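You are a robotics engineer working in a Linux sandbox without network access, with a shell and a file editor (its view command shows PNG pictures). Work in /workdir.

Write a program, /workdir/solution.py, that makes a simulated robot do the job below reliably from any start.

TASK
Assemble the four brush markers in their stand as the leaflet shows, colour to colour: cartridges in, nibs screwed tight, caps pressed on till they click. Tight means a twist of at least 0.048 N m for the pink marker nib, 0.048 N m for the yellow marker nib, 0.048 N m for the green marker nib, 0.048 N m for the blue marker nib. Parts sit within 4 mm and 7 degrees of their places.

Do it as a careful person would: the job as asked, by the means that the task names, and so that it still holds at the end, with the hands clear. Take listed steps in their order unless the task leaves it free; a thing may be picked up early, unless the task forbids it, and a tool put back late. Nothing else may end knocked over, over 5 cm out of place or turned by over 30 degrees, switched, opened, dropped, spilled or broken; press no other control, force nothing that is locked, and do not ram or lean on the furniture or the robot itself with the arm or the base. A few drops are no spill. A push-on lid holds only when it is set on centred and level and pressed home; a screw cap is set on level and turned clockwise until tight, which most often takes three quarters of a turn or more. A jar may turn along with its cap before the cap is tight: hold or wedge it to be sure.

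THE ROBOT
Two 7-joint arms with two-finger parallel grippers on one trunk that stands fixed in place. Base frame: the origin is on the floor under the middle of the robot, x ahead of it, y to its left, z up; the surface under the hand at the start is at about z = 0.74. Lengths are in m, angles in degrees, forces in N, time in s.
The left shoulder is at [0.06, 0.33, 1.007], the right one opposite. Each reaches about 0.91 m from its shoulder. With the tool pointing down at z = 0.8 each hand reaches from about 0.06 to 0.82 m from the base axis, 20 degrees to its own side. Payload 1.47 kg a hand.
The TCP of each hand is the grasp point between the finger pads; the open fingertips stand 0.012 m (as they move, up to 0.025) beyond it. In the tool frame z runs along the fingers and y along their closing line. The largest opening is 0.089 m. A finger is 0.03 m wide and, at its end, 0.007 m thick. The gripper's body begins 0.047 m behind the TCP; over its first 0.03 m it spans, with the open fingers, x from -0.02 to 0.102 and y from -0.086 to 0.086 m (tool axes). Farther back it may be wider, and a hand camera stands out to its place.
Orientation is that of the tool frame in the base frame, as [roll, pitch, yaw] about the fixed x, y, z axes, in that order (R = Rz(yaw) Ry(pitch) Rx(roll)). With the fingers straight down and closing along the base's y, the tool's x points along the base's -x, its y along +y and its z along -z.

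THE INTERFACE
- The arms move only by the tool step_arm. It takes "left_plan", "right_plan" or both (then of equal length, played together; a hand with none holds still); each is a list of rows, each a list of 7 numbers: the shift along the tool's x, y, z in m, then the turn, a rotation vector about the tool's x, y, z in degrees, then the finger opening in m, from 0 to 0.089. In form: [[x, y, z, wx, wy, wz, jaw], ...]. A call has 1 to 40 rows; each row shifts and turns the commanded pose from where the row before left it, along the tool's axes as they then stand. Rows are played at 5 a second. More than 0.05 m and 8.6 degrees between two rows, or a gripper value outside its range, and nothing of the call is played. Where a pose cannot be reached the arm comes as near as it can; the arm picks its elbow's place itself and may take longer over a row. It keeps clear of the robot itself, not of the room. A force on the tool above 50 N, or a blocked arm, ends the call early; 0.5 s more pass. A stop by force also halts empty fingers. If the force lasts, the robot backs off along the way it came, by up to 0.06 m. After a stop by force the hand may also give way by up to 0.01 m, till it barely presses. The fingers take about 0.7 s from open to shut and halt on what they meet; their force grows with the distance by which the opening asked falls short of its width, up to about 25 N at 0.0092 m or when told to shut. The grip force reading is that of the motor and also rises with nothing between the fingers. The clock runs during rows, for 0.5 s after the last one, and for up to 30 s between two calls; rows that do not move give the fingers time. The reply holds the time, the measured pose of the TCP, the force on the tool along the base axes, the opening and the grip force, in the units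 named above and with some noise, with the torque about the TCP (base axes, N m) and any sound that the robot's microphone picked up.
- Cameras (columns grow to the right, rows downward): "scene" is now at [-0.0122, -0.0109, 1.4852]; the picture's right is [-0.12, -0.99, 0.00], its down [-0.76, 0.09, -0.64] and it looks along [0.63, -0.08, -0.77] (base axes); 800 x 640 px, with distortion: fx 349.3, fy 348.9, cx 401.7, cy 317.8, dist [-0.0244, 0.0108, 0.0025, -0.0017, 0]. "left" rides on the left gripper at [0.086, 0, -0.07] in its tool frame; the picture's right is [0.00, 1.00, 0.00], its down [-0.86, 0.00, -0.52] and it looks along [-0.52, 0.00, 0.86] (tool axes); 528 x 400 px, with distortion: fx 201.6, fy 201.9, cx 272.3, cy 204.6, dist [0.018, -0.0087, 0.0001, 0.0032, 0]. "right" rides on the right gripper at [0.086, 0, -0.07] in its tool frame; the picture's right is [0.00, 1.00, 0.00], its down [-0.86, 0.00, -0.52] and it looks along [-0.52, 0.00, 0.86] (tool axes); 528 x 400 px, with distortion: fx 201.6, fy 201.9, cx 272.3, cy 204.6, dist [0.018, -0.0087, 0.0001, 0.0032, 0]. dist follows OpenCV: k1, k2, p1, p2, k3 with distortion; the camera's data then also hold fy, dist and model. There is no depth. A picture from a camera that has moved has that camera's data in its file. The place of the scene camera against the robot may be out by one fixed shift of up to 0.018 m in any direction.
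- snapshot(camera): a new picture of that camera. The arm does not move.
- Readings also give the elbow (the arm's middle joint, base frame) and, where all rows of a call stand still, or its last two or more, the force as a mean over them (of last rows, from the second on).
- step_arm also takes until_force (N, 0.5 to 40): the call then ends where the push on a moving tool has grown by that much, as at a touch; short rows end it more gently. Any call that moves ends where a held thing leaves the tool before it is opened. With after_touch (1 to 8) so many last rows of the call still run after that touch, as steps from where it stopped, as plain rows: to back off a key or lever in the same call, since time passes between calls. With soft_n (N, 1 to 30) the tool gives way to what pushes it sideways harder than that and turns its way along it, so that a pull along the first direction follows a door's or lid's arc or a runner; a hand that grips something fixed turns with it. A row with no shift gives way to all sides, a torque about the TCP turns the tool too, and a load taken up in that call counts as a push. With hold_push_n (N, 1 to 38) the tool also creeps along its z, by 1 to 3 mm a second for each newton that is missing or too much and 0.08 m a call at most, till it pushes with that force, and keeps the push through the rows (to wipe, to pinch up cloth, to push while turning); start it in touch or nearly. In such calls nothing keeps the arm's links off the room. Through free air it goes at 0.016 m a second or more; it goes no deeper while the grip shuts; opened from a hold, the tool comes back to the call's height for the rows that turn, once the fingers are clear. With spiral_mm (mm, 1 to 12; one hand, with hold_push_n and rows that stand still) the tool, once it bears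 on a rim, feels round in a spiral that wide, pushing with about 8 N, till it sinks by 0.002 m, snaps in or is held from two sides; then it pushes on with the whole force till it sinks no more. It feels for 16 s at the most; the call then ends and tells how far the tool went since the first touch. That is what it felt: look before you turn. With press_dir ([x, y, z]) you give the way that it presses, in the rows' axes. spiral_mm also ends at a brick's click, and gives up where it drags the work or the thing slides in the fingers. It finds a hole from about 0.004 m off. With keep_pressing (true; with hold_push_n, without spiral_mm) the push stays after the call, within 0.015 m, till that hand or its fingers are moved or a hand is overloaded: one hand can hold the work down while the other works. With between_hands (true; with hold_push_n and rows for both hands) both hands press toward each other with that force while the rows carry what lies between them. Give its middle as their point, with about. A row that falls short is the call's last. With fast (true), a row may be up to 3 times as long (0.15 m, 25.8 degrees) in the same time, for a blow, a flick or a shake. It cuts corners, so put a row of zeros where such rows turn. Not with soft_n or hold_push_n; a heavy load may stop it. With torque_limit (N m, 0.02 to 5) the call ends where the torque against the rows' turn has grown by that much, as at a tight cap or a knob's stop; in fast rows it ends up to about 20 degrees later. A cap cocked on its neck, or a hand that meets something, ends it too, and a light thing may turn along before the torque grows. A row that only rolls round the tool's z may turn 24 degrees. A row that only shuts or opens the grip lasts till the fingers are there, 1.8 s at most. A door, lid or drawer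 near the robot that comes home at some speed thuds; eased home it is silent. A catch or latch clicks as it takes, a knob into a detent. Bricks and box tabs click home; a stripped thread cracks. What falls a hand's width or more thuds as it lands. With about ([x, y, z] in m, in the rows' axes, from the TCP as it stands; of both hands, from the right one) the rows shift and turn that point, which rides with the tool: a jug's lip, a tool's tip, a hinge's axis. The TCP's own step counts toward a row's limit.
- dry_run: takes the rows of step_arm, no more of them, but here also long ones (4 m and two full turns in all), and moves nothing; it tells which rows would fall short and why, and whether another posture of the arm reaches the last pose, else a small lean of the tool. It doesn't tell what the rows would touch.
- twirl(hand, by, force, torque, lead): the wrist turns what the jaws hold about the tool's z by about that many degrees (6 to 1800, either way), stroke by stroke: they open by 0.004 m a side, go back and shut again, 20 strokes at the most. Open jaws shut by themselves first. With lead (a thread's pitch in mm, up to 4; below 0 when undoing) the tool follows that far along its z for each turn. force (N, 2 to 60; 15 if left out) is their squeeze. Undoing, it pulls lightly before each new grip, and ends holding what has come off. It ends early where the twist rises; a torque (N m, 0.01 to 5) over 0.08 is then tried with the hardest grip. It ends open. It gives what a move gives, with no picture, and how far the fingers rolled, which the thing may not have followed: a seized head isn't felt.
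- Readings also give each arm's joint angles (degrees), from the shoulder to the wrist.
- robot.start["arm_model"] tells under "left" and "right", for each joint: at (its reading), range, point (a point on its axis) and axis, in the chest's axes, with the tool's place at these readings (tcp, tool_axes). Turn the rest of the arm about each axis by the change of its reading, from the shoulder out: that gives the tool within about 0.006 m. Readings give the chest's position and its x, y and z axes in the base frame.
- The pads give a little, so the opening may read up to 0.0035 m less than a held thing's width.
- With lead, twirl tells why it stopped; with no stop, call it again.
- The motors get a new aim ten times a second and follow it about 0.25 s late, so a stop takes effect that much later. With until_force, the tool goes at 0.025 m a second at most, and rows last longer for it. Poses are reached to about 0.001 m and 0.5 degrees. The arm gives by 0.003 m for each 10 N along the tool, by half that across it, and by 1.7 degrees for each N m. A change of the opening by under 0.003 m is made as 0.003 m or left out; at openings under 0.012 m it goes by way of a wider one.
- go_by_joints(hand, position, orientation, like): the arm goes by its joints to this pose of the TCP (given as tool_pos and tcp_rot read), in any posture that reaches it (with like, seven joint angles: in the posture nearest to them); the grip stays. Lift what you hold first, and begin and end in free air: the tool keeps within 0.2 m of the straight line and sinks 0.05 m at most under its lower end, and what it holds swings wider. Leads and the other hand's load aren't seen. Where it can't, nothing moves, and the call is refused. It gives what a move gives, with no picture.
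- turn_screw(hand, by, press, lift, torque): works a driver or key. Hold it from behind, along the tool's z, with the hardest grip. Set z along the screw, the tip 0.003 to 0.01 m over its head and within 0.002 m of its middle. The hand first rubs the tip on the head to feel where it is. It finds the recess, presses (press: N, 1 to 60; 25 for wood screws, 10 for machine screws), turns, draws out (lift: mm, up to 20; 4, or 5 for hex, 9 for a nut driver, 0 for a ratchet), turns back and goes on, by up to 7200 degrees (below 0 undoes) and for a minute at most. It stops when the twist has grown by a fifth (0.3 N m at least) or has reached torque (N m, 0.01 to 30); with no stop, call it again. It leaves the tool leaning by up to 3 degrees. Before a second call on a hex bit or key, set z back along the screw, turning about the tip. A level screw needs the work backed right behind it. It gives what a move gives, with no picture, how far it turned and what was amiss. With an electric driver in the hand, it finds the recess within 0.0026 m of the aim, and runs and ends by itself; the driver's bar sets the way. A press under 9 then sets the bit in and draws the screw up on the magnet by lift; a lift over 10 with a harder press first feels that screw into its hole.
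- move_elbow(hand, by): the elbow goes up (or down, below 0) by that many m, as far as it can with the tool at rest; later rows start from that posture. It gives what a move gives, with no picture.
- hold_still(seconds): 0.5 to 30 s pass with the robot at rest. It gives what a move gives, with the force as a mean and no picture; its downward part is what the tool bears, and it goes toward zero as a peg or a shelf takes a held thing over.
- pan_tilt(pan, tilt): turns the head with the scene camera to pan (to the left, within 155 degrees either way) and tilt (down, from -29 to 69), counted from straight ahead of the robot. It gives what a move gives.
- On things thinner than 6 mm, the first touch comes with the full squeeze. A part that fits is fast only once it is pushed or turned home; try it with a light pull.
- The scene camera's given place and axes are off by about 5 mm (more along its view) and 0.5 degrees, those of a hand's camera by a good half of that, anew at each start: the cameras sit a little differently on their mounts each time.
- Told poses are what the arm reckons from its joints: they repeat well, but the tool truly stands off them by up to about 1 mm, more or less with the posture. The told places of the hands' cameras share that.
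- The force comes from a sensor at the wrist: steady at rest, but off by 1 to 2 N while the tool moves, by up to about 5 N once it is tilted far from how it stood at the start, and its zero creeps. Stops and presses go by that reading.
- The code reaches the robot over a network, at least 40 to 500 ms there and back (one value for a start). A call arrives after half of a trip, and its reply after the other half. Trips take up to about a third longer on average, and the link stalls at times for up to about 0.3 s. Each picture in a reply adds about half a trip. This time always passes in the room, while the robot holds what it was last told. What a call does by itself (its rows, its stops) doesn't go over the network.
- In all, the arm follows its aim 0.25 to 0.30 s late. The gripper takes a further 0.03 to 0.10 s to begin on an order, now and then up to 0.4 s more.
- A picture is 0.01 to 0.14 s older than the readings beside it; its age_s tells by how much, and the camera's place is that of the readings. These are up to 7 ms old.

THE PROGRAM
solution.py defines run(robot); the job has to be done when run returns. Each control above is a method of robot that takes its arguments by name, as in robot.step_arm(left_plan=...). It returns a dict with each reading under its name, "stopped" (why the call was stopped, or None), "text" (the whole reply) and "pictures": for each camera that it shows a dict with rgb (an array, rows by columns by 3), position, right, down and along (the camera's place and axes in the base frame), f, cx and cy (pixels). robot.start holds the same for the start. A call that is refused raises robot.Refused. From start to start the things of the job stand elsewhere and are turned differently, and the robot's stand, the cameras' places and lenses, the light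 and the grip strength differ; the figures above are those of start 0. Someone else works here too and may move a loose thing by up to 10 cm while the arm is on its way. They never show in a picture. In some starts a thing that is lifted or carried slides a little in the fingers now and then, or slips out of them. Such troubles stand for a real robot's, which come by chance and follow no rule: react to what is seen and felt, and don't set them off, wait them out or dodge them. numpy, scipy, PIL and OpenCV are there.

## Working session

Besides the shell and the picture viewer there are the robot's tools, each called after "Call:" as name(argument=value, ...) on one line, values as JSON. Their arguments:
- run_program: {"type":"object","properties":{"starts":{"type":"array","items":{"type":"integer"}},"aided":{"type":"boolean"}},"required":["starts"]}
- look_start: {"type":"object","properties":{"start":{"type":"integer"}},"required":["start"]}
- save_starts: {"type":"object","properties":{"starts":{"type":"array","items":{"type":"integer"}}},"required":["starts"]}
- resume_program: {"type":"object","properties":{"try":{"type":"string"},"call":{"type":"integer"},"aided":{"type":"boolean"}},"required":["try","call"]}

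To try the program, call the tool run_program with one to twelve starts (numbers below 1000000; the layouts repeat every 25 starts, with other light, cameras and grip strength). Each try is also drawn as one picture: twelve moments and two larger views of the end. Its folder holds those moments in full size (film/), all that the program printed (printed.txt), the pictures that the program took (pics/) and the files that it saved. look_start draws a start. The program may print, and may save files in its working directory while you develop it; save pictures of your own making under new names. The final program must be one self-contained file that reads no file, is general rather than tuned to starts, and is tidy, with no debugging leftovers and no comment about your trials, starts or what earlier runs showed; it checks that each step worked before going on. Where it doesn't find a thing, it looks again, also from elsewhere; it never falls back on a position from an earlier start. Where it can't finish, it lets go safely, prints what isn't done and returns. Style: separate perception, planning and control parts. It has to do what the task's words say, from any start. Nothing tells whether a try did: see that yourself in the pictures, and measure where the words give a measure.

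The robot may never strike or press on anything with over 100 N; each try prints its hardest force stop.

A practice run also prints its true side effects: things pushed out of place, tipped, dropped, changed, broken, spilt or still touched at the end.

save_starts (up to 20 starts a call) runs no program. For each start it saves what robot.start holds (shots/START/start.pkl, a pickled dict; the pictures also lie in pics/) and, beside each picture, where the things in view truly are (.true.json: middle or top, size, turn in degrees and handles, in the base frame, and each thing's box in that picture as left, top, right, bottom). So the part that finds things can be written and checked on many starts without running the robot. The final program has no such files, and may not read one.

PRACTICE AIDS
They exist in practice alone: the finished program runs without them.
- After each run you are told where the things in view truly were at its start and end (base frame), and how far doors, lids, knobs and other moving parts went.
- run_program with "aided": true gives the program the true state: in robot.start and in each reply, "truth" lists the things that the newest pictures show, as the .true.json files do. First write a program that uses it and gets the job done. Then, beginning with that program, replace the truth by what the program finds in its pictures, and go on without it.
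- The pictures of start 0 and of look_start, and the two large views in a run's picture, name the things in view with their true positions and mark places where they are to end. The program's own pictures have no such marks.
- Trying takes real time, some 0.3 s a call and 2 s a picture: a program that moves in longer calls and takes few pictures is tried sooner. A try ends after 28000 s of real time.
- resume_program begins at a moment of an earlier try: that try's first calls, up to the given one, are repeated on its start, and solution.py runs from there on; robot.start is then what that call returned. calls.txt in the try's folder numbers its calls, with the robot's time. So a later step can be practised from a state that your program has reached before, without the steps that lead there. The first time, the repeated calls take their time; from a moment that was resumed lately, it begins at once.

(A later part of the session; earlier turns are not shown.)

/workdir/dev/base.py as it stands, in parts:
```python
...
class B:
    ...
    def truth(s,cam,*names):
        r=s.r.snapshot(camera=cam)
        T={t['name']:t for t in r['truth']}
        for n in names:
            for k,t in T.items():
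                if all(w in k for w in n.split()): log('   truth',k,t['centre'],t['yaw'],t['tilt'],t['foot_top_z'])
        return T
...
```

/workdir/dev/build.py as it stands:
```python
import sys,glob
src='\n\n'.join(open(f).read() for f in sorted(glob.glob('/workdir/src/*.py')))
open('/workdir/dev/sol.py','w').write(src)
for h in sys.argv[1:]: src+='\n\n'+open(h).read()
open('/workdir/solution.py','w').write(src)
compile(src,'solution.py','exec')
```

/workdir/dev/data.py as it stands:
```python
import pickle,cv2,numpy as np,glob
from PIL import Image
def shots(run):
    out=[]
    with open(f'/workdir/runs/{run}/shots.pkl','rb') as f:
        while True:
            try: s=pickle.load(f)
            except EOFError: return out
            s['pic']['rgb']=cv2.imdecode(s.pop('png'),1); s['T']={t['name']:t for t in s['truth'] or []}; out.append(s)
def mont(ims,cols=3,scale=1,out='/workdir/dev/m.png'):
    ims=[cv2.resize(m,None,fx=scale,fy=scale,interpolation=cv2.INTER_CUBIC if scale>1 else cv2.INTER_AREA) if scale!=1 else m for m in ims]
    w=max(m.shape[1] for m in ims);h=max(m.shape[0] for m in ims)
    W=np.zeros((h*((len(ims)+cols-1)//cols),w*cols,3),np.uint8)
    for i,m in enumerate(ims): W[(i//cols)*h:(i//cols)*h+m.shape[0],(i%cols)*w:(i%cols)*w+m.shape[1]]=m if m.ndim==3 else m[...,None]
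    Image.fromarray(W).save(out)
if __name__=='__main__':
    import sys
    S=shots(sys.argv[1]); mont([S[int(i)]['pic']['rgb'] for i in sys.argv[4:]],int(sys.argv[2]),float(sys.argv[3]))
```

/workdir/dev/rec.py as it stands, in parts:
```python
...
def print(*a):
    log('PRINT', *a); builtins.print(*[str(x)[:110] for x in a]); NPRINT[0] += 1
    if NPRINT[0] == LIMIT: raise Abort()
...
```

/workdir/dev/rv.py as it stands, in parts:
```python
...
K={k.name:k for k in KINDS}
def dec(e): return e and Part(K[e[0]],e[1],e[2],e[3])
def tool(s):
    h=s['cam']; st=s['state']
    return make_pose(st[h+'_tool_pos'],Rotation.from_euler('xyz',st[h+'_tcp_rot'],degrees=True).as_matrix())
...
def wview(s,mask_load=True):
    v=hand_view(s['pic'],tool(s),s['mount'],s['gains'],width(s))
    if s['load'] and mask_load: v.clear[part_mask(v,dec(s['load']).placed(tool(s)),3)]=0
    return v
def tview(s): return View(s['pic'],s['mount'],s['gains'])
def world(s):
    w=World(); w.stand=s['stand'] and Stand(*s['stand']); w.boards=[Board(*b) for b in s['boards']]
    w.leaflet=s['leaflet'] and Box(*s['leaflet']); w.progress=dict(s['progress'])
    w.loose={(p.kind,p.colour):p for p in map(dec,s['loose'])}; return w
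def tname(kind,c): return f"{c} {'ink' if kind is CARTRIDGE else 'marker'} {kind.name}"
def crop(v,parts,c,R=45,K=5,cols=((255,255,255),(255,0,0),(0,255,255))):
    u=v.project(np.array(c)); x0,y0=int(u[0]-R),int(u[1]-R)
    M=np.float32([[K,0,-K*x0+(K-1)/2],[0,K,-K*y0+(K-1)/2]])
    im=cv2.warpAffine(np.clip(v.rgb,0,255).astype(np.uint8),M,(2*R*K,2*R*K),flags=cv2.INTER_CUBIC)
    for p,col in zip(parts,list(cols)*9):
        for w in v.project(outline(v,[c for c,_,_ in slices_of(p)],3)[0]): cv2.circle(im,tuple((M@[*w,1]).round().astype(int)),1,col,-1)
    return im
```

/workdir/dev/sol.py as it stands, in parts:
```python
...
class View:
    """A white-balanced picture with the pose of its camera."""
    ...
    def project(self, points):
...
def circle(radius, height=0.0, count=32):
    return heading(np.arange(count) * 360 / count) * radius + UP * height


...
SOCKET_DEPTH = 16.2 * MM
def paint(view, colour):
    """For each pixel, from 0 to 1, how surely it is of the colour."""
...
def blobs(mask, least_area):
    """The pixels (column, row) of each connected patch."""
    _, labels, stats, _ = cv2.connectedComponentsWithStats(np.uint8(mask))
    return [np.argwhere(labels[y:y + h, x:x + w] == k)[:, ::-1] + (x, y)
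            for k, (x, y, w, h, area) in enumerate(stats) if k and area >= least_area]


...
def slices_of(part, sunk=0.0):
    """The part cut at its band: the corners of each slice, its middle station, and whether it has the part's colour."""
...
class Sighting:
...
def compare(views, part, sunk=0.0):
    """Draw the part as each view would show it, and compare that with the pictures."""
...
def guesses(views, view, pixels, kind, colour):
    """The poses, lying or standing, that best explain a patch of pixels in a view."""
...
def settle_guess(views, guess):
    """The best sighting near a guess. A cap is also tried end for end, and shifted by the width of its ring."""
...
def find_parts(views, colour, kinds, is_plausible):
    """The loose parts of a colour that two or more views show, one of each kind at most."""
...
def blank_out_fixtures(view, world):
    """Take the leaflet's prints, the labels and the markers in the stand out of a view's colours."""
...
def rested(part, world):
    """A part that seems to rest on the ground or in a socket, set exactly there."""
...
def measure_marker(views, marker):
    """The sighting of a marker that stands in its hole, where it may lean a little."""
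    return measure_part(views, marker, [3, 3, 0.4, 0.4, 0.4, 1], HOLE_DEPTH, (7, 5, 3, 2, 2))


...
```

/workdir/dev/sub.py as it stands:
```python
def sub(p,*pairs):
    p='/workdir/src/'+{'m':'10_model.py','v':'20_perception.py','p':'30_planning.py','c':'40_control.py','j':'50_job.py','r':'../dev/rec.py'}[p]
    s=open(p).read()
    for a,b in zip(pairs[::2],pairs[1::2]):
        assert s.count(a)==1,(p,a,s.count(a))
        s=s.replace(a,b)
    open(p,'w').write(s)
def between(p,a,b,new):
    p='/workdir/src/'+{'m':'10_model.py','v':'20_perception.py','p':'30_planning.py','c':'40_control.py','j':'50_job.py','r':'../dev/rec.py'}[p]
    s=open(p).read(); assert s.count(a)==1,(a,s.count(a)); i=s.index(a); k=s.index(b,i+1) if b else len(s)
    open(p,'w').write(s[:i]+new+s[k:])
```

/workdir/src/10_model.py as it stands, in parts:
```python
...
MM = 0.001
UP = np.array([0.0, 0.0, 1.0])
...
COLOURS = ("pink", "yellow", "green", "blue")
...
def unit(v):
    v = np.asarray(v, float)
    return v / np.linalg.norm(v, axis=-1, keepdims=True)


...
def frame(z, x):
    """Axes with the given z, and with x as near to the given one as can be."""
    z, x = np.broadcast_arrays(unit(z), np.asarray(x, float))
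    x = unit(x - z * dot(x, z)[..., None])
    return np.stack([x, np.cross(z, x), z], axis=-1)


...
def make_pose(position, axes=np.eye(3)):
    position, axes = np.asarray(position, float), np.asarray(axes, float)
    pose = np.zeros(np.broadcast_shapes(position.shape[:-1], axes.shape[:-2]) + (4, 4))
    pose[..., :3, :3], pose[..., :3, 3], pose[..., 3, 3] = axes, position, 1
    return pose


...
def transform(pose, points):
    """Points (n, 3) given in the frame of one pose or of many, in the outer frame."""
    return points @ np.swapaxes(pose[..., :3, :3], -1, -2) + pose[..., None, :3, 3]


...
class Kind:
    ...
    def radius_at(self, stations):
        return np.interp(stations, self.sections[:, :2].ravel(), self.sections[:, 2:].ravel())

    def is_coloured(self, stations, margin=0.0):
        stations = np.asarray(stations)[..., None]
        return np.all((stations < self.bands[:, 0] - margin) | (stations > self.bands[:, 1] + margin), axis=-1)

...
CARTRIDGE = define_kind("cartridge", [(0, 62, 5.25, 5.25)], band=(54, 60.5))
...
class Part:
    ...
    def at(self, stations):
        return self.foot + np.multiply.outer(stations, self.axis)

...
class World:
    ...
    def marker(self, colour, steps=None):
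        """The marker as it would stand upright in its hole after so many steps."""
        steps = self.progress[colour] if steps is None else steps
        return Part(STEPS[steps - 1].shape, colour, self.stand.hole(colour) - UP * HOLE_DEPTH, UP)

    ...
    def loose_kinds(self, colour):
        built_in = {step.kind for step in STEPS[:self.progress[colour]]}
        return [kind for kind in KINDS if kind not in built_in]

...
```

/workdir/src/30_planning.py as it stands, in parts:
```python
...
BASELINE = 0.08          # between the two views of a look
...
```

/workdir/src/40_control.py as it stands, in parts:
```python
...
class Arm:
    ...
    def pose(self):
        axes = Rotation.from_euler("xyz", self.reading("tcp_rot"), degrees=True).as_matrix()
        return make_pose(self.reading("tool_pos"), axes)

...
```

```bash
cd /workdir && cat > dev/moved.py <<'E'
from rv import *
for run in sys.argv[1:]:
    S=shots(run); last={}
    for k,s in enumerate(S):
        for n,t in s['T'].items():
            c=np.array(t['centre']); held=s['load'] and tname(K[s['load'][0]],s['load'][1])==n
            if n in last and np.linalg.norm(c-last[n][0])>0.0025 and not held and not last[n][1]: print(run,k,s['tag'],s['state']['time_s'],n,last[n][0]*1000,'->',c*1000,'tilt',t['tilt'],'since shot',last[n][2])
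            last[n]=(c,held,k)
E
cd dev; python3 moved.py 016_start3 016_start5 016_start7 016_start9; cd ..; for r in 3 5 7 9; do echo; grep 'load err' runs/016_start$r/log.txt | awk 'NR%4==1' | cut -c12-60 | tr '\n' ';'; done; echo;  grep -v '#' runs/016_start7/log.txt | grep -v shot | cut -c1-200 | tail -32
```

```text
016_start5 39 look_for 258.9 pink ink cartridge [443. 225. 775.] -> [380. 207. 775.] tilt 0 since shot 38
016_start5 39 look_for 258.9 yellow ink cartridge [443. 285. 775.] -> [382. 267. 775.] tilt 0 since shot 38
016_start5 39 look_for 258.9 green ink cartridge [443. 165. 775.] -> [379. 147. 775.] tilt 0 since shot 38
016_start5 39 look_for 258.9 blue ink cartridge [443. 345. 775.] -> [384. 327. 775.] tilt 0 since shot 38
016_start7 1 calibrate 11.9 yellow marker cap [ 655. -553.  759.] -> [ 657. -551.  759.] tilt 90 since shot 0
016_start7 104 pick 609.5 green marker nib [ 590. -489.  759.] -> [ 587. -478.  759.] tilt 90 since shot 103
016_start7 111 pick 653.9 yellow marker nib [ 652. -367.  759.] -> [ 574. -369.  758.] tilt 106 since shot 110
016_start7 111 pick 653.9 blue marker nib [ 532. -359.  759.] -> [ 523. -363.  758.] tilt 96 since shot 110
016_start9 58 look_for 360.9 marker stand [518.  45. 759.] -> [541.  43. 759.] tilt 0 since shot 57
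016_start9 58 look_for 360.9 pink marker barrel [526. 141. 793.] -> [567. 136. 793.] tilt 0 since shot 57
016_start9 58 look_for 360.9 pink ink cartridge [526. 141. 819.] -> [567. 136. 819.] tilt 0 since shot 57
016_start9 58 look_for 360.9 yellow marker barrel [526.  77. 793.] -> [555.  73. 793.] tilt 0 since shot 57
016_start9 58 look_for 360.9 green marker barrel [526.  13. 793.] -> [543.  10. 793.] tilt 0 since shot 57
016_start9 58 look_for 360.9 blue marker barrel [526. -51. 793.] -> [532. -53. 793.] tilt 0 since shot 57

tool) [ 0.2 -0.2 -0.3] tilt 0 true 0;tool) [ 0.9 -0.3  0.9] tilt 0 true 0;tool) [0.7 0.  0.8] tilt 0 true 0;tool) [1.5 0.2 1.3] tilt 0 true 0;tool) [1.5 0.3 0.5] tilt 0 true 0;tool) [ 1.1 -0.1  0.6] tilt 0 true 0;
tool) [ 0.3 -0.   0.8] tilt 0 true 0;tool) [0.4 0.5 0.8] tilt 0 true 0;tool) [ 0.2 -0.8  0.7] tilt 0 true 0;tool) [-0.6 -0.1  0.6] tilt 0 true 0;tool) [1.5 0.6 0.8] tilt 0 true 1;tool) [0.5 0.2 0.4] tilt 0 true 1;tool) [ 0.6 -0.3  0.4] tilt 0 true 0;
tool) [-0.3 -0.3 -0.4] tilt 0 true 0;tool) [ 0.2 -0.4 -0.3] tilt 0 true 0;tool) [-0.3  0.1  0.5] tilt 0 true 0;tool) [ 0.6 -0.2 -0.1] tilt 0 true 0;tool) [ 1.  -0.7  0.4] tilt 0 true 0;tool) [0.9 0.2 0.4] tilt 0 true 0;tool) [ 0.8 -0.8  0.3] tilt 0 true 0;tool) [ 1.4 -0.3  0.2] tilt 0 true 0;tool) [ 0.2 -0.1 -0.5] tilt 0 true 0;tool) [0.4 0.2 0.4] tilt 0 true 0;tool) [-1.  -0.4  0.1] tilt 0 true 1;
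tool) [-0.7  0.2  0.6] tilt 0 true 1;tool) [0.6 0.4 0.8] tilt 0 true 0;tool) [0.8 0.2 0.9] tilt 0 true 0;tool) [0.2 0.1 0.7] tilt 0 true 0;tool) [ 1.  -0.1  0.4] tilt 0 true 0;tool) [ 0.7 -0.1  0.3] tilt 0 true 0;
= load err(tool) [1.1 0.8 0.2] tilt 0 true 0
= load err(tool) [ 0.8  0.1 -0.1] tilt 0 true 0
> take_aim  right cartridge in
= load err(tool) [0.4 0.2 0.4] tilt 0 true 0
= measure_aim [ 595.1 -153.   835.1] 0.0s
= load err(tool) [1.  0.4 0.4] tilt 0 true 0
> inspect 
= steps_seen 2 0.1s
= steps_seen 2 0.1s
= steps_seen 2 0.1s
= steps_seen 2 0.1s
> add_part  nib set on pink
> look_for  nib pink [ 652.3 -477.2  759.3] False
= note_parts [<pink nib [ 652.3 -477.5  759. ] tilt 89.5 az 58 err [-0.7  0.5 -0. ]>, <yellow cap [ 656.9 -553.3  759.4] tilt 88.6 az 139 err [-0.1 -0.3  0.4]>, <green cap [ 641.1 -436.1  759.4] tilt 
= fetching <reach cost 4.1 tilt 8 xaz 58 jaw 26 q [ 16  48 -37  89  24  55 -85] th 82 contact 20 foot [-20.   0.  22.]> 0.5s
> pick  right <pink nib [ 652.3 -477.5  759. ] tilt 89.5 az 58 err [-0.7  0.5 -0. ]>
= measure_again <pink nib [ 652.6 -478.5  759. ] tilt 89.6 az 58 err [-0.4 -0.5 -0. ]> 0.0s
= load err(tool) [-0.7  0.1  0.1] tilt 90 true 90
= load err(tool) [-0.8  0.1  0.4] tilt 90 true 90
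> take_aim  right nib set on
= load err(tool) [-1.  -0.4  0.1] tilt 0 true 1
= measure_aim [574.1 -24.4 837.9] 0.0s
= load err(tool) [-0.8 -0.1  0.2] tilt 0 true 1
> add_part  nib set on yellow
> look_for  nib yellow [ 652.1 -366.7  758.7] False
= note_parts [<yellow nib [ 652.3 -366.9  758.9] tilt 89.6 az -12 err [ 0.3  0.1 -0.1]>, <green cap [ 641.2 -436.6  759.1] tilt 89.5 az 151 err [ 0.2 -0.6  0.1]>, <blue cap [ 709.3 -401.3  759.4] tilt
= fetching <reach cost 3.6 tilt 8 xaz -12 jaw 26 q [ 13  42 -22  91  18  58  -3] th 82 contact 26 foot [-12.   0.  21.]> 1.1s
> pick  right <yellow nib [ 652.3 -366.9  758.9] tilt 89.6 az -12 err [ 0.3  0.1 -0.1]>
= measure_again None 0.0s
PRINT Setback at 'nib set on', yellow: the yellow nib is no longer where it was.
> withdraw 
PRINT Not done: pink: nib screwed tight; pink: cap pressed on; yellow: nib set on; yellow: nib screwed tight; yellow: cap pressed on; green: nib set on; green: nib screwed tight; green: cap pressed on
```

```bash
cd /workdir && awk '/shot 57 /,/shot 58 /' runs/016_start9/log.txt | cut -c1-200;  awk '/shot 103 /,/shot 104 /' runs/016_start7/log.txt | grep '#' | cut -c1-200; for r in 3 5 9; do grep -E 'look_for  cart|note_parts|PRINT' runs/016_start$r/log.txt | grep -A1 -E 'cartridge (yellow|green)' | cut -c1-130 | head -14; echo; done
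```

```text
   shot 57 left look_for
= note_parts [] 0.5s
> look_for  cartridge green [ 564.  -307.9  761.5] 
  #270  357.8 go l n0 [ 329.8  520.  1029.2] q [-16 -39 -17 142  -9  67  -6] F [-0.2, -0.5, -0.1] T [0.08, -0.04, 0.02] w 0.0885 dq 1  
  #271  359.8 go r n0 [ 488.1 -270.9  844.1] q [-44  -6  54 152   8  14   1] F [0.0, -0.1, -0.1] T [0.01, -0.03, 0.02] w 0.0888 dq 3  
  #272  360.9 st r n2 [ 488.3 -271.2  844. ] q [-44  -6  54 152   8  13   1] F [0.1, 0.1, 0.1] T [-0.01, -0.01, 0.01] w 0.0888   
   shot 58 right look_for
  #494  603.4 st r n2f [ 648.7 -483.6  792.3] q [ 14  46 -35  88  21  56 -82] F [-0.1, 0.5, 0.1] T [-0.08, -0.01, 0.01] w 0.0265   
  #495  604.4 st r n2f [ 648.6 -485.3  786.2] q [ 14  46 -34  89  21  54 -83] F [0.1, 0.3, 0.1] T [-0.07, 0.02, 0.0] w 0.0265   
  #496  605.4 st r n2f [ 649.4 -483.9  777.9] q [ 14  47 -34  89  21  54 -83] F [0.3, 0.4, 0.2] T [-0.04, 0.05, 0.01] w 0.0265   
  #497  606.4 st r n2 [ 649.4 -484.   777.9] q [ 14  47 -34  89  21  54 -83] F [0.2, 0.3, 0.1] T [-0.04, 0.03, 0.01] w 0.0265   
  #498  607.4 st r n1 [ 649.4 -484.1  777.9] q [ 14  47 -34  89  21  54 -83] F [0.2, 0.3, 0.2] T [-0.04, 0.03, 0.01] w 0.0191   
  #499  608.5 st r n2 [ 649.4 -484.   777.9] q [ 14  47 -34  89  21  54 -83] F [0.1, 0.2, 0.0] T [-0.03, 0.02, 0.01] w 0.0191   
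  #500  609.5 st r n2 [ 649.4 -484.   777.9] q [ 14  47 -34  89  21  54 -83] F [0.2, 0.2, 0.0] T [-0.03, 0.03, 0.01] w 0.0191   
> look_for  cartridge yellow [547.8 291.  770. ] 
= note_parts [<blue cartridge [542.2 344.9 774.8] tilt 0.0 az -19 err [-0.8 -0.1 -0.2]>] 0.8s
> look_for  cartridge yellow [610.6 -82.5 790.5] 
= note_parts [] 0.3s
> look_for  cartridge yellow [ 607.4 -324.5  761.5] 
= note_parts [<yellow nib [ 614.9 -339.2  758.8] tilt 89.8 az -100 err [-0.1 -0.2 -0.2]>, <yellow cap [ 543.1 -308.8  758.9] tilt 
> look_for  cartridge yellow [ 537.1 -305.4  761.5] 
= note_parts [<yellow nib [ 615.1 -339.5  759.1] tilt 89.3 az -101 err [ 0.1 -0.5  0.1]>, <yellow cap [ 543.6 -309.2  758.9] tilt 
--
> look_for  cartridge green [533.2 166.9 795. ] 
= note_parts [] 0.5s
> look_for  cartridge green [ 616.2 -273.9  761.5] 
= note_parts [<yellow nib [ 614.8 -339.5  759.6] tilt 88.4 az -101 err [-0.2 -0.5  0.6]>, <yellow cap [ 543.9 -309.   759.3] tilt 
> look_for  cartridge green [ 516.5 -445.8  761.5] 

> look_for  cartridge yellow [383.3 267.3 774.8] True
= note_parts [<blue cartridge [384.5 326.6 774.8] tilt 0.0 az -13 err [ 0.5 -0.4 -0.2]>] 0.6s
> look_for  cartridge yellow [ 629.  -401.   761.5] 
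= note_parts [<pink nib [ 593.  -431.5  759.1] tilt 89.3 az -155 err [0.  0.5 0.1]>, <yellow nib [ 617.2 -385.   759. ] tilt 89.5 
> look_for  cartridge yellow [ 381.5 -311.8  761.5] 
= note_parts [<yellow cap [ 389.1 -300.6  758.7] tilt 90.5 az 159 err [ 1.1  0.4 -0.3]>, <green cap [ 407.9 -339.9  759.8] tilt 87
--
> look_for  cartridge green [369.4 145.6 795. ] 
= note_parts [<green cartridge [378.1 146.5 774.8] tilt 0.0 az -45 err [-0.9 -0.5 -0.2]>] 0.4s
--
> look_for  cartridge yellow [406.8 272.7 770. ] 
= note_parts [] 0.4s
> look_for  cartridge yellow [ 629.2 -400.8  761.5] 
= note_parts [<pink nib [ 592.8 -430.9  759.2] tilt 89.2 az -155 err [-0.2  1.1  0.2]>, <yellow nib [ 616.7 -384.7  759. ] tilt 89

> look_for  cartridge yellow [444.6 392.2 770. ] 
= note_parts [<blue cartridge [442.1 445.6 774.8] tilt 0.0 az 10 err [-0.9  0.6 -0.2]>] 0.9s
> look_for  cartridge yellow [ 624.1 -273.5  761.5] 
= note_parts [<pink nib [ 635.1 -215.1  759.4] tilt 88.8 az 79 err [ 0.1 -0.1  0.4]>, <yellow cap [ 624.9 -273.5  759.2] tilt 89.3
> look_for  cartridge yellow [ 462.4 -385.7  761.5] 
= note_parts [<pink cap [ 529.7 -348.4  758.7] tilt 91.1 az 13 err [-1.3 -0.4 -0.3]>, <yellow nib [ 460.4 -389.8  759.1] tilt 89.4
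--
> look_for  cartridge green [430.3 268.2 795. ] 
= note_parts [] 0.5s
> look_for  cartridge green [ 564.  -307.9  761.5] 
= note_parts [<pink cap [ 530.  -348.2  759.5] tilt 88.5 az 13 err [-1.  -0.2  0.5]>, <yellow cap [ 624.3 -274.3  758.8] tilt 90.3
> look_for  cartridge green [ 534.1 -388.9  761.5] False
= note_parts [<pink cap [ 530.4 -348.2  758.7] tilt 90.6 az 13 err [-0.6 -0.2 -0.3]>, <yellow nib [ 460.  -389.6  759.3] tilt 88.9
--
```

```bash
cd /workdir && cat > dev/c1.py <<'E'
from rv import *
def pairs(run):
    S=shots(run); out=[]
    for k in range(len(S)-1):
        if S[k]['tag']==S[k+1]['tag']=='look_for' and abs(np.linalg.norm(tool(S[k])[:3,3]-tool(S[k+1])[:3,3])-BASELINE)<0.004 and S[k]['cam']==S[k+1]['cam'] and not (out and out[-1][0]==k-1): out.append((k,S[k],S[k+1]))
    return out
def standing(t,kind,c): return Part(kind,c,np.array(t['centre'])-UP*kind.length/2,UP)
if __name__=='__main__':
    ims=[]
    for run in ('016_start3','016_start5','016_start9'):
        n=0
        for k,a,b in pairs(run):
            vs=[wview(a),wview(b)]
            for c in ('yellow','green'):
                t=a['T'].get(tname(CARTRIDGE,c))
                if t and t['centre'][2]<.78 and a['progress']['blue']:
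                    p=standing(t,CARTRIDGE,c); sg=compare(vs,p,SOCKET_DEPTH)
                    aim=np.mean([v.origin+v.pose[:3,:3]@unit([0,-.27,1])*0.21 for v in vs],axis=0)
                    if sg.seen>.9 and n<3 and all(np.abs(v.project(p.middle)-[264,150]).max()<110 for v in vs):
                        n+=1; print(run,k,c,'q %.2f gain %.0f'%(sg.quality,sg.gain))
                        for v in vs:
                            im=crop(v,[],p.middle,30,3); 
                            v2=View(dict(a['pic'],rgb=np.dstack([paint(v,c)*255]*3)),v.pose)
                            ims+=[im,crop(v2,[p],p.middle,30,3,cols=((255,0,0),))]
    mont(ims,8)
E
cd dev; python3 c1.py
```

```text
016_start3 39 yellow q 0.59 gain 111
016_start3 39 green q 0.62 gain 159
016_start3 47 yellow q 0.60 gain 121
016_start5 39 yellow q 0.68 gain 242
016_start5 39 green q 0.60 gain 117
016_start5 41 yellow q 0.67 gain 217
016_start9 39 yellow q 0.63 gain 161
016_start9 39 green q 0.41 gain -106
016_start9 47 yellow q 0.62 gain 145
```

View /workdir/dev/m.png

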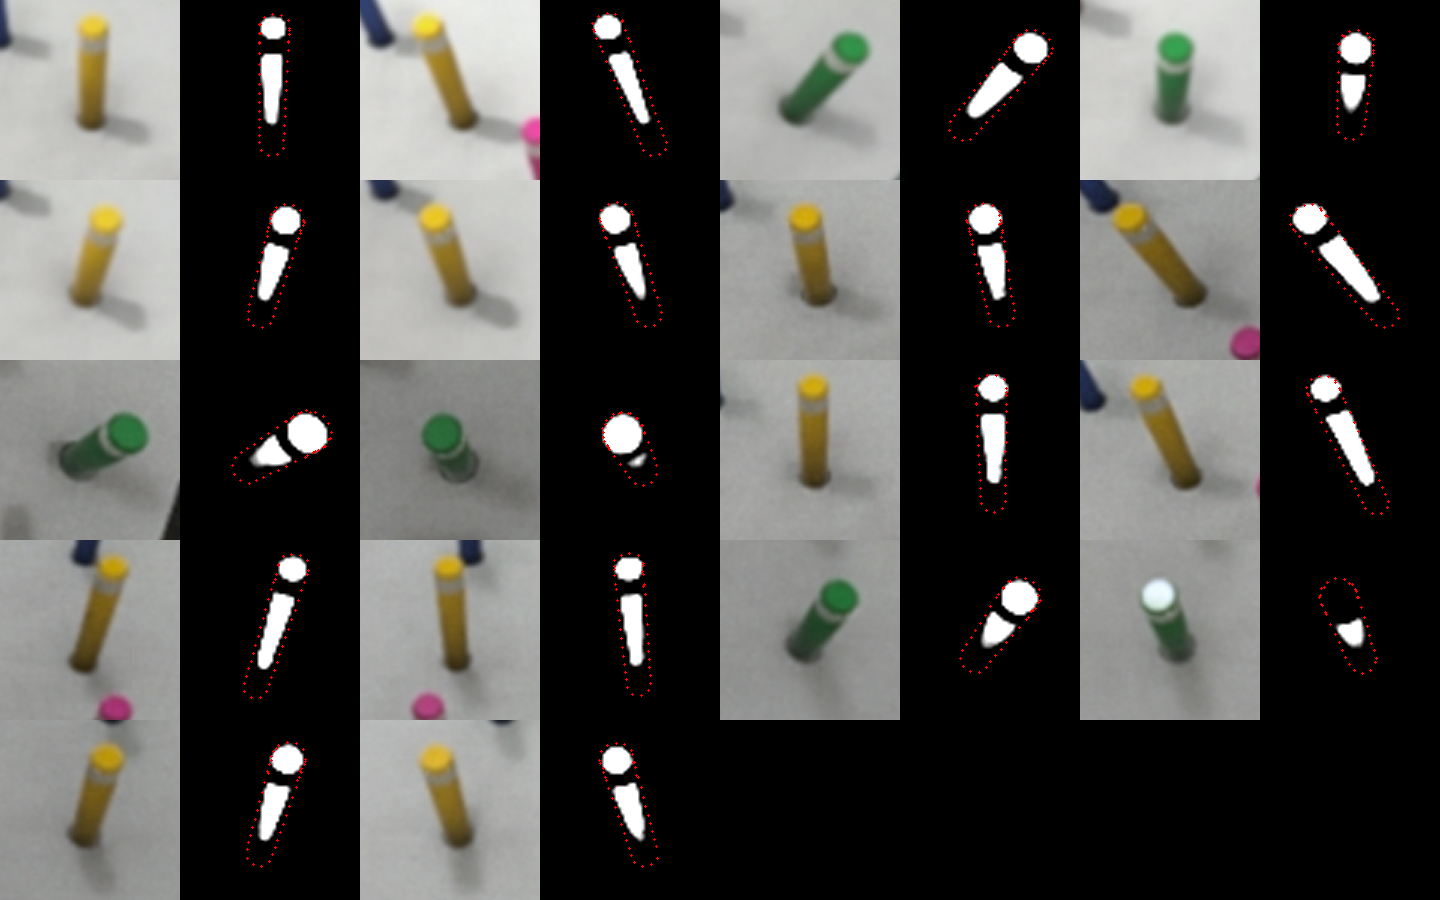

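```bash
cd /workdir && grep -E 'take_aim|measure_aim' runs/016_start7/log.txt | sed -n 25,60p | cut -c1-80 | tr '\n' ';'; cd dev; python3 - <<'E'
from rv import *
S=shots('016_start7'); ims=[]
ks=[k for k in range(1,len(S)-1) if S[k]['tag']=='take_aim' and S[k-1]['tag']!='take_aim' and S[k]['load'][0]!='barrel']
for k in ks[1:]:
    w=world(S[k]); c=S[k]['load'][1]; vs=[wview(S[k]),wview(S[k+1])]; m=w.marker(c); sg=measure_marker(vs,m)
    print(k,c,'q %.2f seen %.2f'%(sg.quality,sg.seen),(sg.part.foot-m.foot)/MM, sg.part.tilt)
    for v in vs:
        v2=View(dict(S[k]['pic'],rgb=np.dstack([paint(v,c)*255,paint(v,c)*255,255*(1-v.clear)])),v.pose)
        ims+=[crop(v,[],m.at(.07),40,2),crop(v2,[m,sg.part],m.at(.07),40,2,cols=((0,255,0),(255,0,0)))]
for k in range(len(S)):
    s=S[k]
    if s['load'] and s['load'][0]=='nib': ims.append(crop(tview(s),[dec(s['load'])],dec(s['load']).middle,80,1))
mont(ims,8)
E
```

```text
   shot 46 left take_aim;> take_aim  left cartridge in;   shot 52 left take_aim;   shot 53 left take_aim;= measure_aim [584.5 -88.6 834.9] 0.0s;   shot 54 left take_aim;> take_aim  left cartridge in;   shot 60 left take_aim;   shot 61 left take_aim;= measure_aim None 0.0s;> take_aim  left cartridge in;   shot 70 left take_aim;   shot 71 left take_aim;= measure_aim [ 604.3 -215.1  835.1] 0.0s;   shot 72 left take_aim;> take_aim  left cartridge in;   shot 80 left take_aim;   shot 81 left take_aim;= measure_aim None 0.0s;> take_aim  right cartridge in;   shot 96 right take_aim;   shot 97 right take_aim;= measure_aim [ 595.1 -153.   835.1] 0.0s;   shot 98 right take_aim;> take_aim  right nib set on;   shot 106 right take_aim;   shot 107 right take_aim;= measure_aim [574.1 -24.4 837.9] 0.0s;   shot 108 right take_aim;52 yellow q 0.71 seen 1.00 [ 0.22  0.22 -0.08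] 0.023285756412274997
60 green q 0.55 seen 1.00 [ 0.16 -0.18  0.01] 0.033514730648891496
70 blue q 0.76 seen 1.00 [0.05 0.15 0.11] 0.01491544154958307
80 green q 0.53 seen 1.00 [-0.21 -0.17 -0.06] 0.023782515791308665
96 green q 0.59 seen 1.00 [ 0.76 -0.96  0.05] 0.018455172737801156
106 pink q 0.83 seen 0.55 [-0.35  1.15 -0.14] 0.052296899742482375
```

View /workdir/dev/m.png

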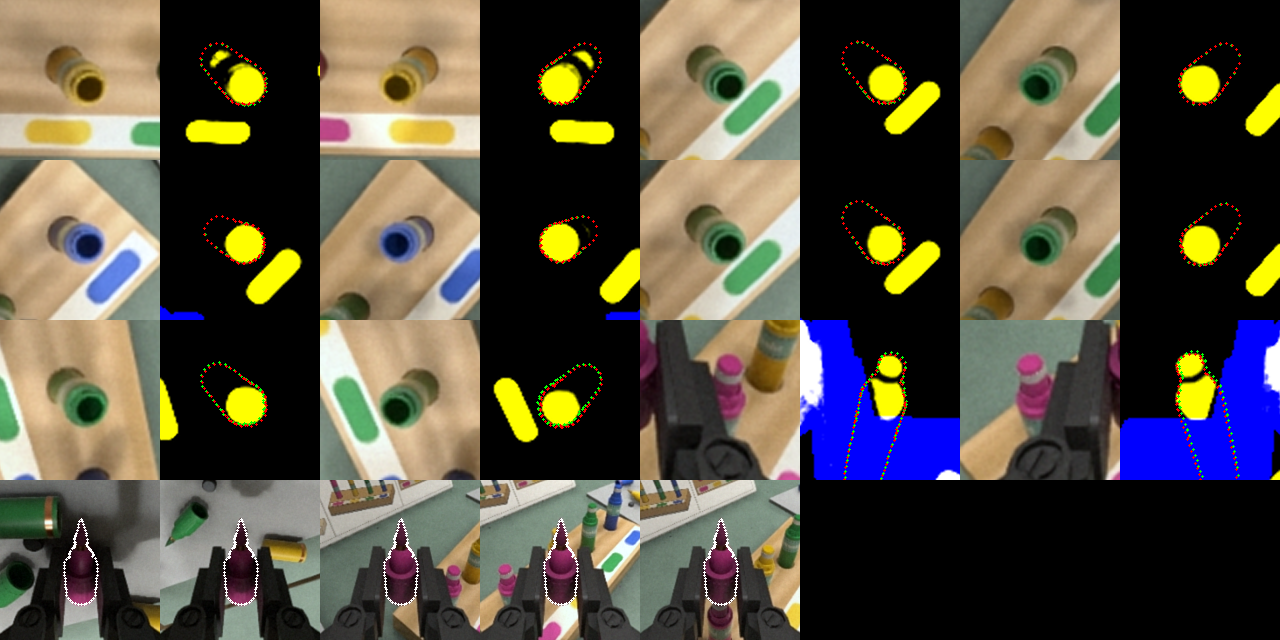

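```bash
cd /workdir && python3 - <<'E'
import sys; sys.path.insert(0,'dev')
from sub import sub, between
between('v','def slices_of(','def part_mask','''def slices_of(part, sunk=0.0):
    """The part cut at its band, with its two end faces: the corners and the first and last station of each slice."""
    kind, pose = part.kind, make_pose(part.foot, frame(part.axis, part.axis[[1, 2, 0]] * [1, -1, 1] + 1e-3))
    cuts = np.unique(np.clip([*kind.sections[:, :2].ravel(), *kind.bands.ravel()], sunk, None))
    for low, high in zip([cuts[0], *cuts], [*cuts, cuts[-1]]):
        corners = np.vstack([circle(kind.radius_at(low + 1e-6), low), circle(kind.radius_at(high - 1e-6), high)])
        yield transform(pose, corners), low, high


''')
between('v','def compare(','def measure_part','''def drawing(view, part, slices):
    """The part as a view would show it: the corner of a window, and in it where the part is, where it has
    its colour, and how surely that shows; seen at a grazing angle the plastic mirrors the room instead."""
    level, hulls = (view.origin - part.foot) @ part.axis, []
    for corners, low, high in sorted(slices, key=lambda piece: -abs((piece[1] + piece[2]) / 2 - level)):
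        coloured = float(part.kind.is_coloured((low + high) / 2))
        facing = np.linalg.norm(np.cross(unit(view.origin - part.at(low)), part.axis)) if high > low else 1.0
        hulls.append((view.project(corners), (255, 255 * coloured, 255 * coloured * np.clip((facing - 0.35) / 0.4, 0.15, 1))))
    every = np.vstack([pixels for pixels, _ in hulls])
    corner, size = np.floor(every.min(axis=0)) - 5, np.int32(np.ptp(every, axis=0)) + 12
    canvas = np.zeros((3 * size[1], 3 * size[0], 3), np.uint8)
    for pixels, values in hulls:
        cv2.fillConvexPoly(canvas, cv2.convexHull(np.int32((pixels - corner) * 24 + 8)), values, shift=3)
    return corner, np.moveaxis(cv2.resize(canvas, tuple(size), interpolation=cv2.INTER_AREA) / 255, -1, 0)


def compare(views, part, sunk=0.0):
    """Draw the part as each view would show it, and compare that with the pictures."""
    slices, sums = list(slices_of(part, sunk)), np.zeros(7)
    for view in views:
        corner, (covered, coloured, sure) = drawing(view, part, slices)
        window = np.float32([[1, 0, -corner[0]], [0, 1, -corner[1]]])
        own, seen = (cv2.warpAffine(image, window, covered.shape[::-1], flags=cv2.INTER_NEAREST)
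                     for image in (paint(view, part.colour), view.clear))
        gap = cv2.distanceTransform(np.uint8(covered < 0.5), cv2.DIST_L2, 3)
        around = seen * (gap > 2) * (gap < 4.5)
        core = cv2.distanceTransform(np.uint8(coloured > 0.5), cv2.DIST_L2, 3) > 1.5
        lacking = sure * seen * (1 - own)
        sums += [x.sum() for x in (coloured, coloured * seen, coloured * seen * own, lacking, lacking * core, around, around * own)]
    area, shown, agreed, lacking, lacking_inside, ring, spilt = sums
    quality = agreed / max(agreed + 1.5 * lacking_inside, 1) - spilt / max(ring, 1)
    return Sighting(part, agreed - lacking, quality, shown / max(area, 1))


''')
E
python3 dev/build.py dev/rec.py; cat > dev/c2.py <<'E'
"""find_parts over all recorded stereo looks: misses and false finds against the truth."""
from c1 import *
from multiprocessing import Pool
def go(run):
    out=[]; errs=[]; qs=[]
    for k,a,b in pairs(run):
        vs=[wview(a),wview(b)]; w=world(a); T={**a['T'],**b['T']}
        if not T: continue
        d=np.mean([v.pose[:3,:3]@unit([0,-.27,1]) for v in vs],axis=0); o=np.mean([v.origin for v in vs],axis=0)
        place=o+d*(0.775-o[2])/d[2]
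        for v in vs: blank_out_fixtures(v,w)
        for c in COLOURS:
            got={s.part.kind:s for s in find_parts(vs,c,w.loose_kinds(c),lambda p: np.linalg.norm((p-place)[:2])<0.12) if s.seen>.9 and np.linalg.norm((s.part.middle-place)[:2])<.1}
            for kind in w.loose_kinds(c):
                t=T.get(tname(kind,c))
                if not t: continue
                s=got.get(kind)
                if s:
                    e=(rested(s.part,w).middle-t['centre'])/MM; 
                    if np.abs(e).max()>3: out.append(f"{run} {k} BAD {s.part} err {e} q {s.quality:.2f} tilt {s.part.tilt:.0f} true {t['tilt']}")
                    else: errs.append(e); qs.append(s.quality)
                elif np.linalg.norm((t['centre']-place)[:2])<.06: out.append(f"{run} {k} MISS {c} {kind.name} d {np.linalg.norm((t['centre']-place)[:2]):.3f}")
    errs=np.array(errs)
    return '\n'.join(out+[f"{run} n {len(errs)} mean {errs.mean(0)} sd {errs.std(0)} qmin {np.sort(qs)[:4]}"])
if __name__=='__main__':
    with Pool(2) as P: print('\n'.join(P.map(go,sys.argv[1:])))
E
cd dev; python3 c2.py 016_start3 016_start5 016_start7 016_start9 015_start2 015_start0
```

```text
016_start3 47 MISS yellow cartridge d 0.014
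016_start3 58 MISS green cartridge d 0.005
016_start3 n 28 mean [ 0.05  0.02 -0.03] sd [0.36 0.36 0.46] qmin [0.67 0.71 0.8  0.88]
016_start5 n 34 mean [ 0.31  0.33 -0.12] sd [0.54 0.58 0.54] qmin [0.68 0.69 0.7  0.74]
016_start7 39 MISS yellow cartridge d 0.052
016_start7 n 33 mean [-0.38  0.03  0.1 ] sd [0.55 0.41 0.26] qmin [0.92 0.94 0.95 0.97]
016_start9 n 37 mean [-0.49  0.03 -0.15] sd [0.73 0.49 0.61] qmin [0.65 0.67 0.68 0.78]
015_start2 44 BAD pink cartridge err [-0.37 -1.59  5.  ] q 1.00 tilt 0 true 0
015_start2 44 BAD yellow cartridge err [ 0.1  -1.73  5.  ] q 0.95 tilt 0 true 0
015_start2 44 BAD blue cartridge err [-0.07 -1.67  5.01] q 1.00 tilt 0 true 0
015_start2 53 BAD pink cartridge err [2.08 1.41 5.01] q 1.00 tilt 0 true 0
015_start2 53 BAD green cartridge err [2.05 1.17 5.  ] q 0.97 tilt 0 true 0
015_start2 55 BAD pink cartridge err [-0.5   2.79  5.  ] q 1.00 tilt 0 true 0
015_start2 55 BAD pink nib err [ 65.42 680.27  19.5 ] q 0.65 tilt 0 true 90
015_start2 55 BAD green cartridge err [-0.55  3.9   5.  ] q 0.97 tilt 0 true 0
015_start2 62 BAD blue cartridge err [ 3.26 -0.7  -5.7 ] q 1.00 tilt 0 true 0
015_start2 69 BAD pink cartridge err [-0.76 -1.63  5.  ] q 1.00 tilt 0 true 0
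015_start2 78 BAD yellow cartridge err [-7.63 -2.98 -0.44] q 0.86 tilt 89 true 90
015_start2 n 14 mean [ 0.67 -0.18 -0.06] sd [0.79 0.59 0.72] qmin [0.85 0.96 0.98 0.98]
015_start0 44 BAD pink cartridge err [-0.6   1.09  5.  ] q 1.00 tilt 0 true 0
015_start0 58 BAD green cartridge err [-0.38  1.17  5.  ] q 0.91 tilt 180 true 0
015_start0 80 BAD pink cartridge err [-1.09  1.    5.  ] q 1.00 tilt 0 true 0
015_start0 80 BAD yellow cartridge err [ 1.5  -6.32 -2.4 ] q 0.89 tilt 90 true 90
015_start0 80 BAD green cartridge err [-1.    1.18  5.  ] q 0.99 tilt 0 true 0
015_start0 149 BAD blue cartridge err [-0.68  7.86 -0.78] q 0.87 tilt 90 true 90
015_start0 158 BAD pink cartridge err [-8.08  1.41 -0.62] q 0.89 tilt 90 true 90
015_start0 179 MISS blue cartridge d 0.009
015_start0 179 BAD blue nib err [-92.95 126.83  38.63] q 0.88 tilt 0 true 90
015_start0 181 MISS blue cartridge d 0.013
015_start0 209 BAD blue cartridge err [ -8.1   11.33 -12.  ] q 0.92 tilt 180 true 90
015_start0 211 MISS blue cartridge d 0.013
015_start0 218 BAD pink cartridge err [-7.78  1.29 -0.7 ] q 0.90 tilt 90 true 90
015_start0 239 BAD blue cartridge err [ -8.24  11.69 -12.  ] q 0.94 tilt 180 true 90
015_start0 241 MISS blue cartridge d 0.013
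015_start0 n 90 mean [-0.52  0.71 -0.33] sd [0.4  0.46 0.86] qmin [0.82 0.83 0.84 0.84]
```

```bash
cd /workdir/dev && python3 - <<'E'
from c1 import *
ims=[]
for run,kk,c in (('016_start3',47,'yellow'),('016_start3',58,'green'),('016_start7',39,'yellow'),('016_start9',39,'green'),('015_start0',179,'blue'),('015_start0',211,'blue')):
    k,a,b=[p for p in pairs(run) if p[0]==kk][0]
    vs=[wview(a),wview(b)]; w=world(a); t=a['T'][tname(CARTRIDGE,c)]; p=standing(t,CARTRIDGE,c)
    for v in vs: blank_out_fixtures(v,w)
    sg=compare(vs,p,SOCKET_DEPTH); print(run,k,'truth q %.2f gain %.0f'%(sg.quality,sg.gain),t)
    best=[]
    for view in vs:
        closed = cv2.morphologyEx(np.uint8((paint(view,c)>.5)&(view.clear>0)), cv2.MORPH_CLOSE, np.ones((5, 5), np.uint8))
        for px in blobs(closed,20):
            if np.linalg.norm(px.mean(0)-view.project(p.middle))<30:
                for g in guesses(vs,view,px,CARTRIDGE,c):
                    s=settle_guess(vs,g); best.append(s); print('   blob',len(px),'guess',(g.middle-p.middle)/MM,'tilt %.0f'%g.tilt,'->',(s.part.middle-p.middle)/MM,'q %.2f g %.0f'%(s.quality,s.gain))
    for v in vs:
        v2=View(dict(a['pic'],rgb=np.dstack([paint(v,c)*255]*3)),v.pose)
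        ims+=[crop(v,[],p.middle,36,2),crop(v2,[max(best,key=lambda s:s.gain).part] if best else [],p.middle,36,2,cols=((255,0,0),))]
mont(ims,8)
E
```

```text
016_start3 47 truth q 0.88 gain 228 {'name': 'yellow ink cartridge', 'centre': [0.543, 0.285, 0.775], 'size': [0.011, 0.011, 0.062], 'yaw': -90.0, 'tilt': 0, 'foot_top_z': [0.744, 0.806]}
   blob 204 guess [-0.72  0.21 16.  ] tilt 0 -> [-0.29  0.29 16.  ] q 0.47 g -48
   blob 204 guess [0.63 1.37 1.  ] tilt 180 -> [-0.26  0.26 -1.26] q 0.62 g 73
   blob 201 guess [-0.69  0.83 11.  ] tilt 0 -> [-0.29  0.31 11.  ] q 0.48 g -51
   blob 201 guess [ 0.1 -0.   6. ] tilt 180 -> [-0.32  0.19 -1.11] q 0.62 g 71
016_start3 58 truth q 0.88 gain 232 {'name': 'green ink cartridge', 'centre': [0.543, 0.165, 0.775], 'size': [0.011, 0.011, 0.062], 'yaw': -90.0, 'tilt': 0, 'foot_top_z': [0.744, 0.806]}
   blob 222 guess [ 0.97  1.79 11.  ] tilt 0 -> [-0.34  0.37 11.  ] q 0.48 g -55
   blob 222 guess [2.45 1.85 1.  ] tilt 180 -> [-0.28  0.43 -1.21] q 0.62 g 59
   blob 119 guess [ 0.47  0.6  11.  ] tilt 0 -> [-0.4   0.33 11.  ] q 0.49 g -55
   blob 119 guess [2.7  1.79 1.  ] tilt 180 -> [-0.28  0.43 -1.22] q 0.62 g 59
016_start7 39 truth q 0.95 gain 266 {'name': 'yellow ink cartridge', 'centre': [0.543, 0.235, 0.775], 'size': [0.011, 0.011, 0.062], 'yaw': -90.0, 'tilt': 0, 'foot_top_z': [0.744, 0.806]}
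   blob 202 guess [-1.24  0.13  8.25] tilt 90 -> [-0.55 -1.14  4.58] q 0.45 g -92
   blob 202 guess [-1.24  0.13  8.25] tilt 90 -> [-0.48 -1.    4.43] q 0.35 g -212
   blob 202 guess [ 1.19  2.37 11.  ] tilt 0 -> [ 0.36  0.71 11.  ] q 0.54 g 6
   blob 202 guess [0.42 1.54 6.  ] tilt 180 -> [ 0.23  0.52 -1.88] q 0.64 g 80
   blob 228 guess [1.6  4.97 8.25] tilt 90 -> [4.39 9.03 6.66] q 0.44 g -107
   blob 228 guess [1.6  4.97 8.25] tilt 90 -> [4.29 8.89 6.89] q 0.43 g -99
   blob 228 guess [-0.88 -0.77 11.  ] tilt 0 -> [ 0.32  0.64 11.  ] q 0.54 g 8
   blob 228 guess [-1.84 -1.43  6.  ] tilt 180 -> [ 0.18  0.46 -1.82] q 0.64 g 79
016_start9 39 truth q 0.64 gain 67 {'name': 'green ink cartridge', 'centre': [0.443, 0.265, 0.775], 'size': [0.011, 0.011, 0.062], 'yaw': -90.0, 'tilt': 0, 'foot_top_z': [0.744, 0.806]}
   blob 203 guess [0.49 1.03 6.  ] tilt 0 -> [-0.04 -0.09 -1.79] q 0.63 g 73
   blob 203 guess [-0.47 -0.07  6.  ] tilt 180 -> [-0.01 -0.09 -1.67] q 0.55 g 36
   blob 55 guess [1.68 2.16 1.  ] tilt 0 -> [ 0.01  0.04 -2.13] q 0.63 g 72
   blob 55 guess [0.83 1.04 1.  ] tilt 180 -> [ 0.05  0.01 -2.  ] q 0.55 g 36
015_start0 179 truth q 0.02 gain -207 {'name': 'blue ink cartridge', 'centre': [0.481, -0.175, 0.783], 'size': [0.011, 0.011, 0.062], 'yaw': -149.0, 'tilt': 90, 'foot_top_z': [0.777, 0.79]}
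   blob 257 guess [ -8.3   11.17 -12.  ] tilt 0 -> [ -8.33  11.69 -10.43] q 0.93 g 391
   blob 257 guess [ -8.3   11.17 -12.  ] tilt 180 -> [-8.19 11.68 -9.83] q 0.94 g 441
   blob 314 guess [ -7.74  11.1  -12.  ] tilt 0 -> [ -8.32  11.69 -10.42] q 0.93 g 391
   blob 314 guess [ -7.74  11.1  -12.  ] tilt 180 -> [-8.07 11.52 -9.4 ] q 0.93 g 434
015_start0 211 truth q -0.03 gain -461 {'name': 'blue ink cartridge', 'centre': [0.481, -0.175, 0.783], 'size': [0.011, 0.011, 0.062], 'yaw': -149.0, 'tilt': 90, 'foot_top_z': [0.777, 0.79]}
   blob 239 guess [-7.67 10.21 -2.  ] tilt 0 -> [-7.85  8.11 -2.  ] q 0.42 g -44
   blob 248 guess [-8.68 10.35 -2.  ] tilt 0 -> [-10.43  14.26  -2.  ] q 0.42 g -21
```

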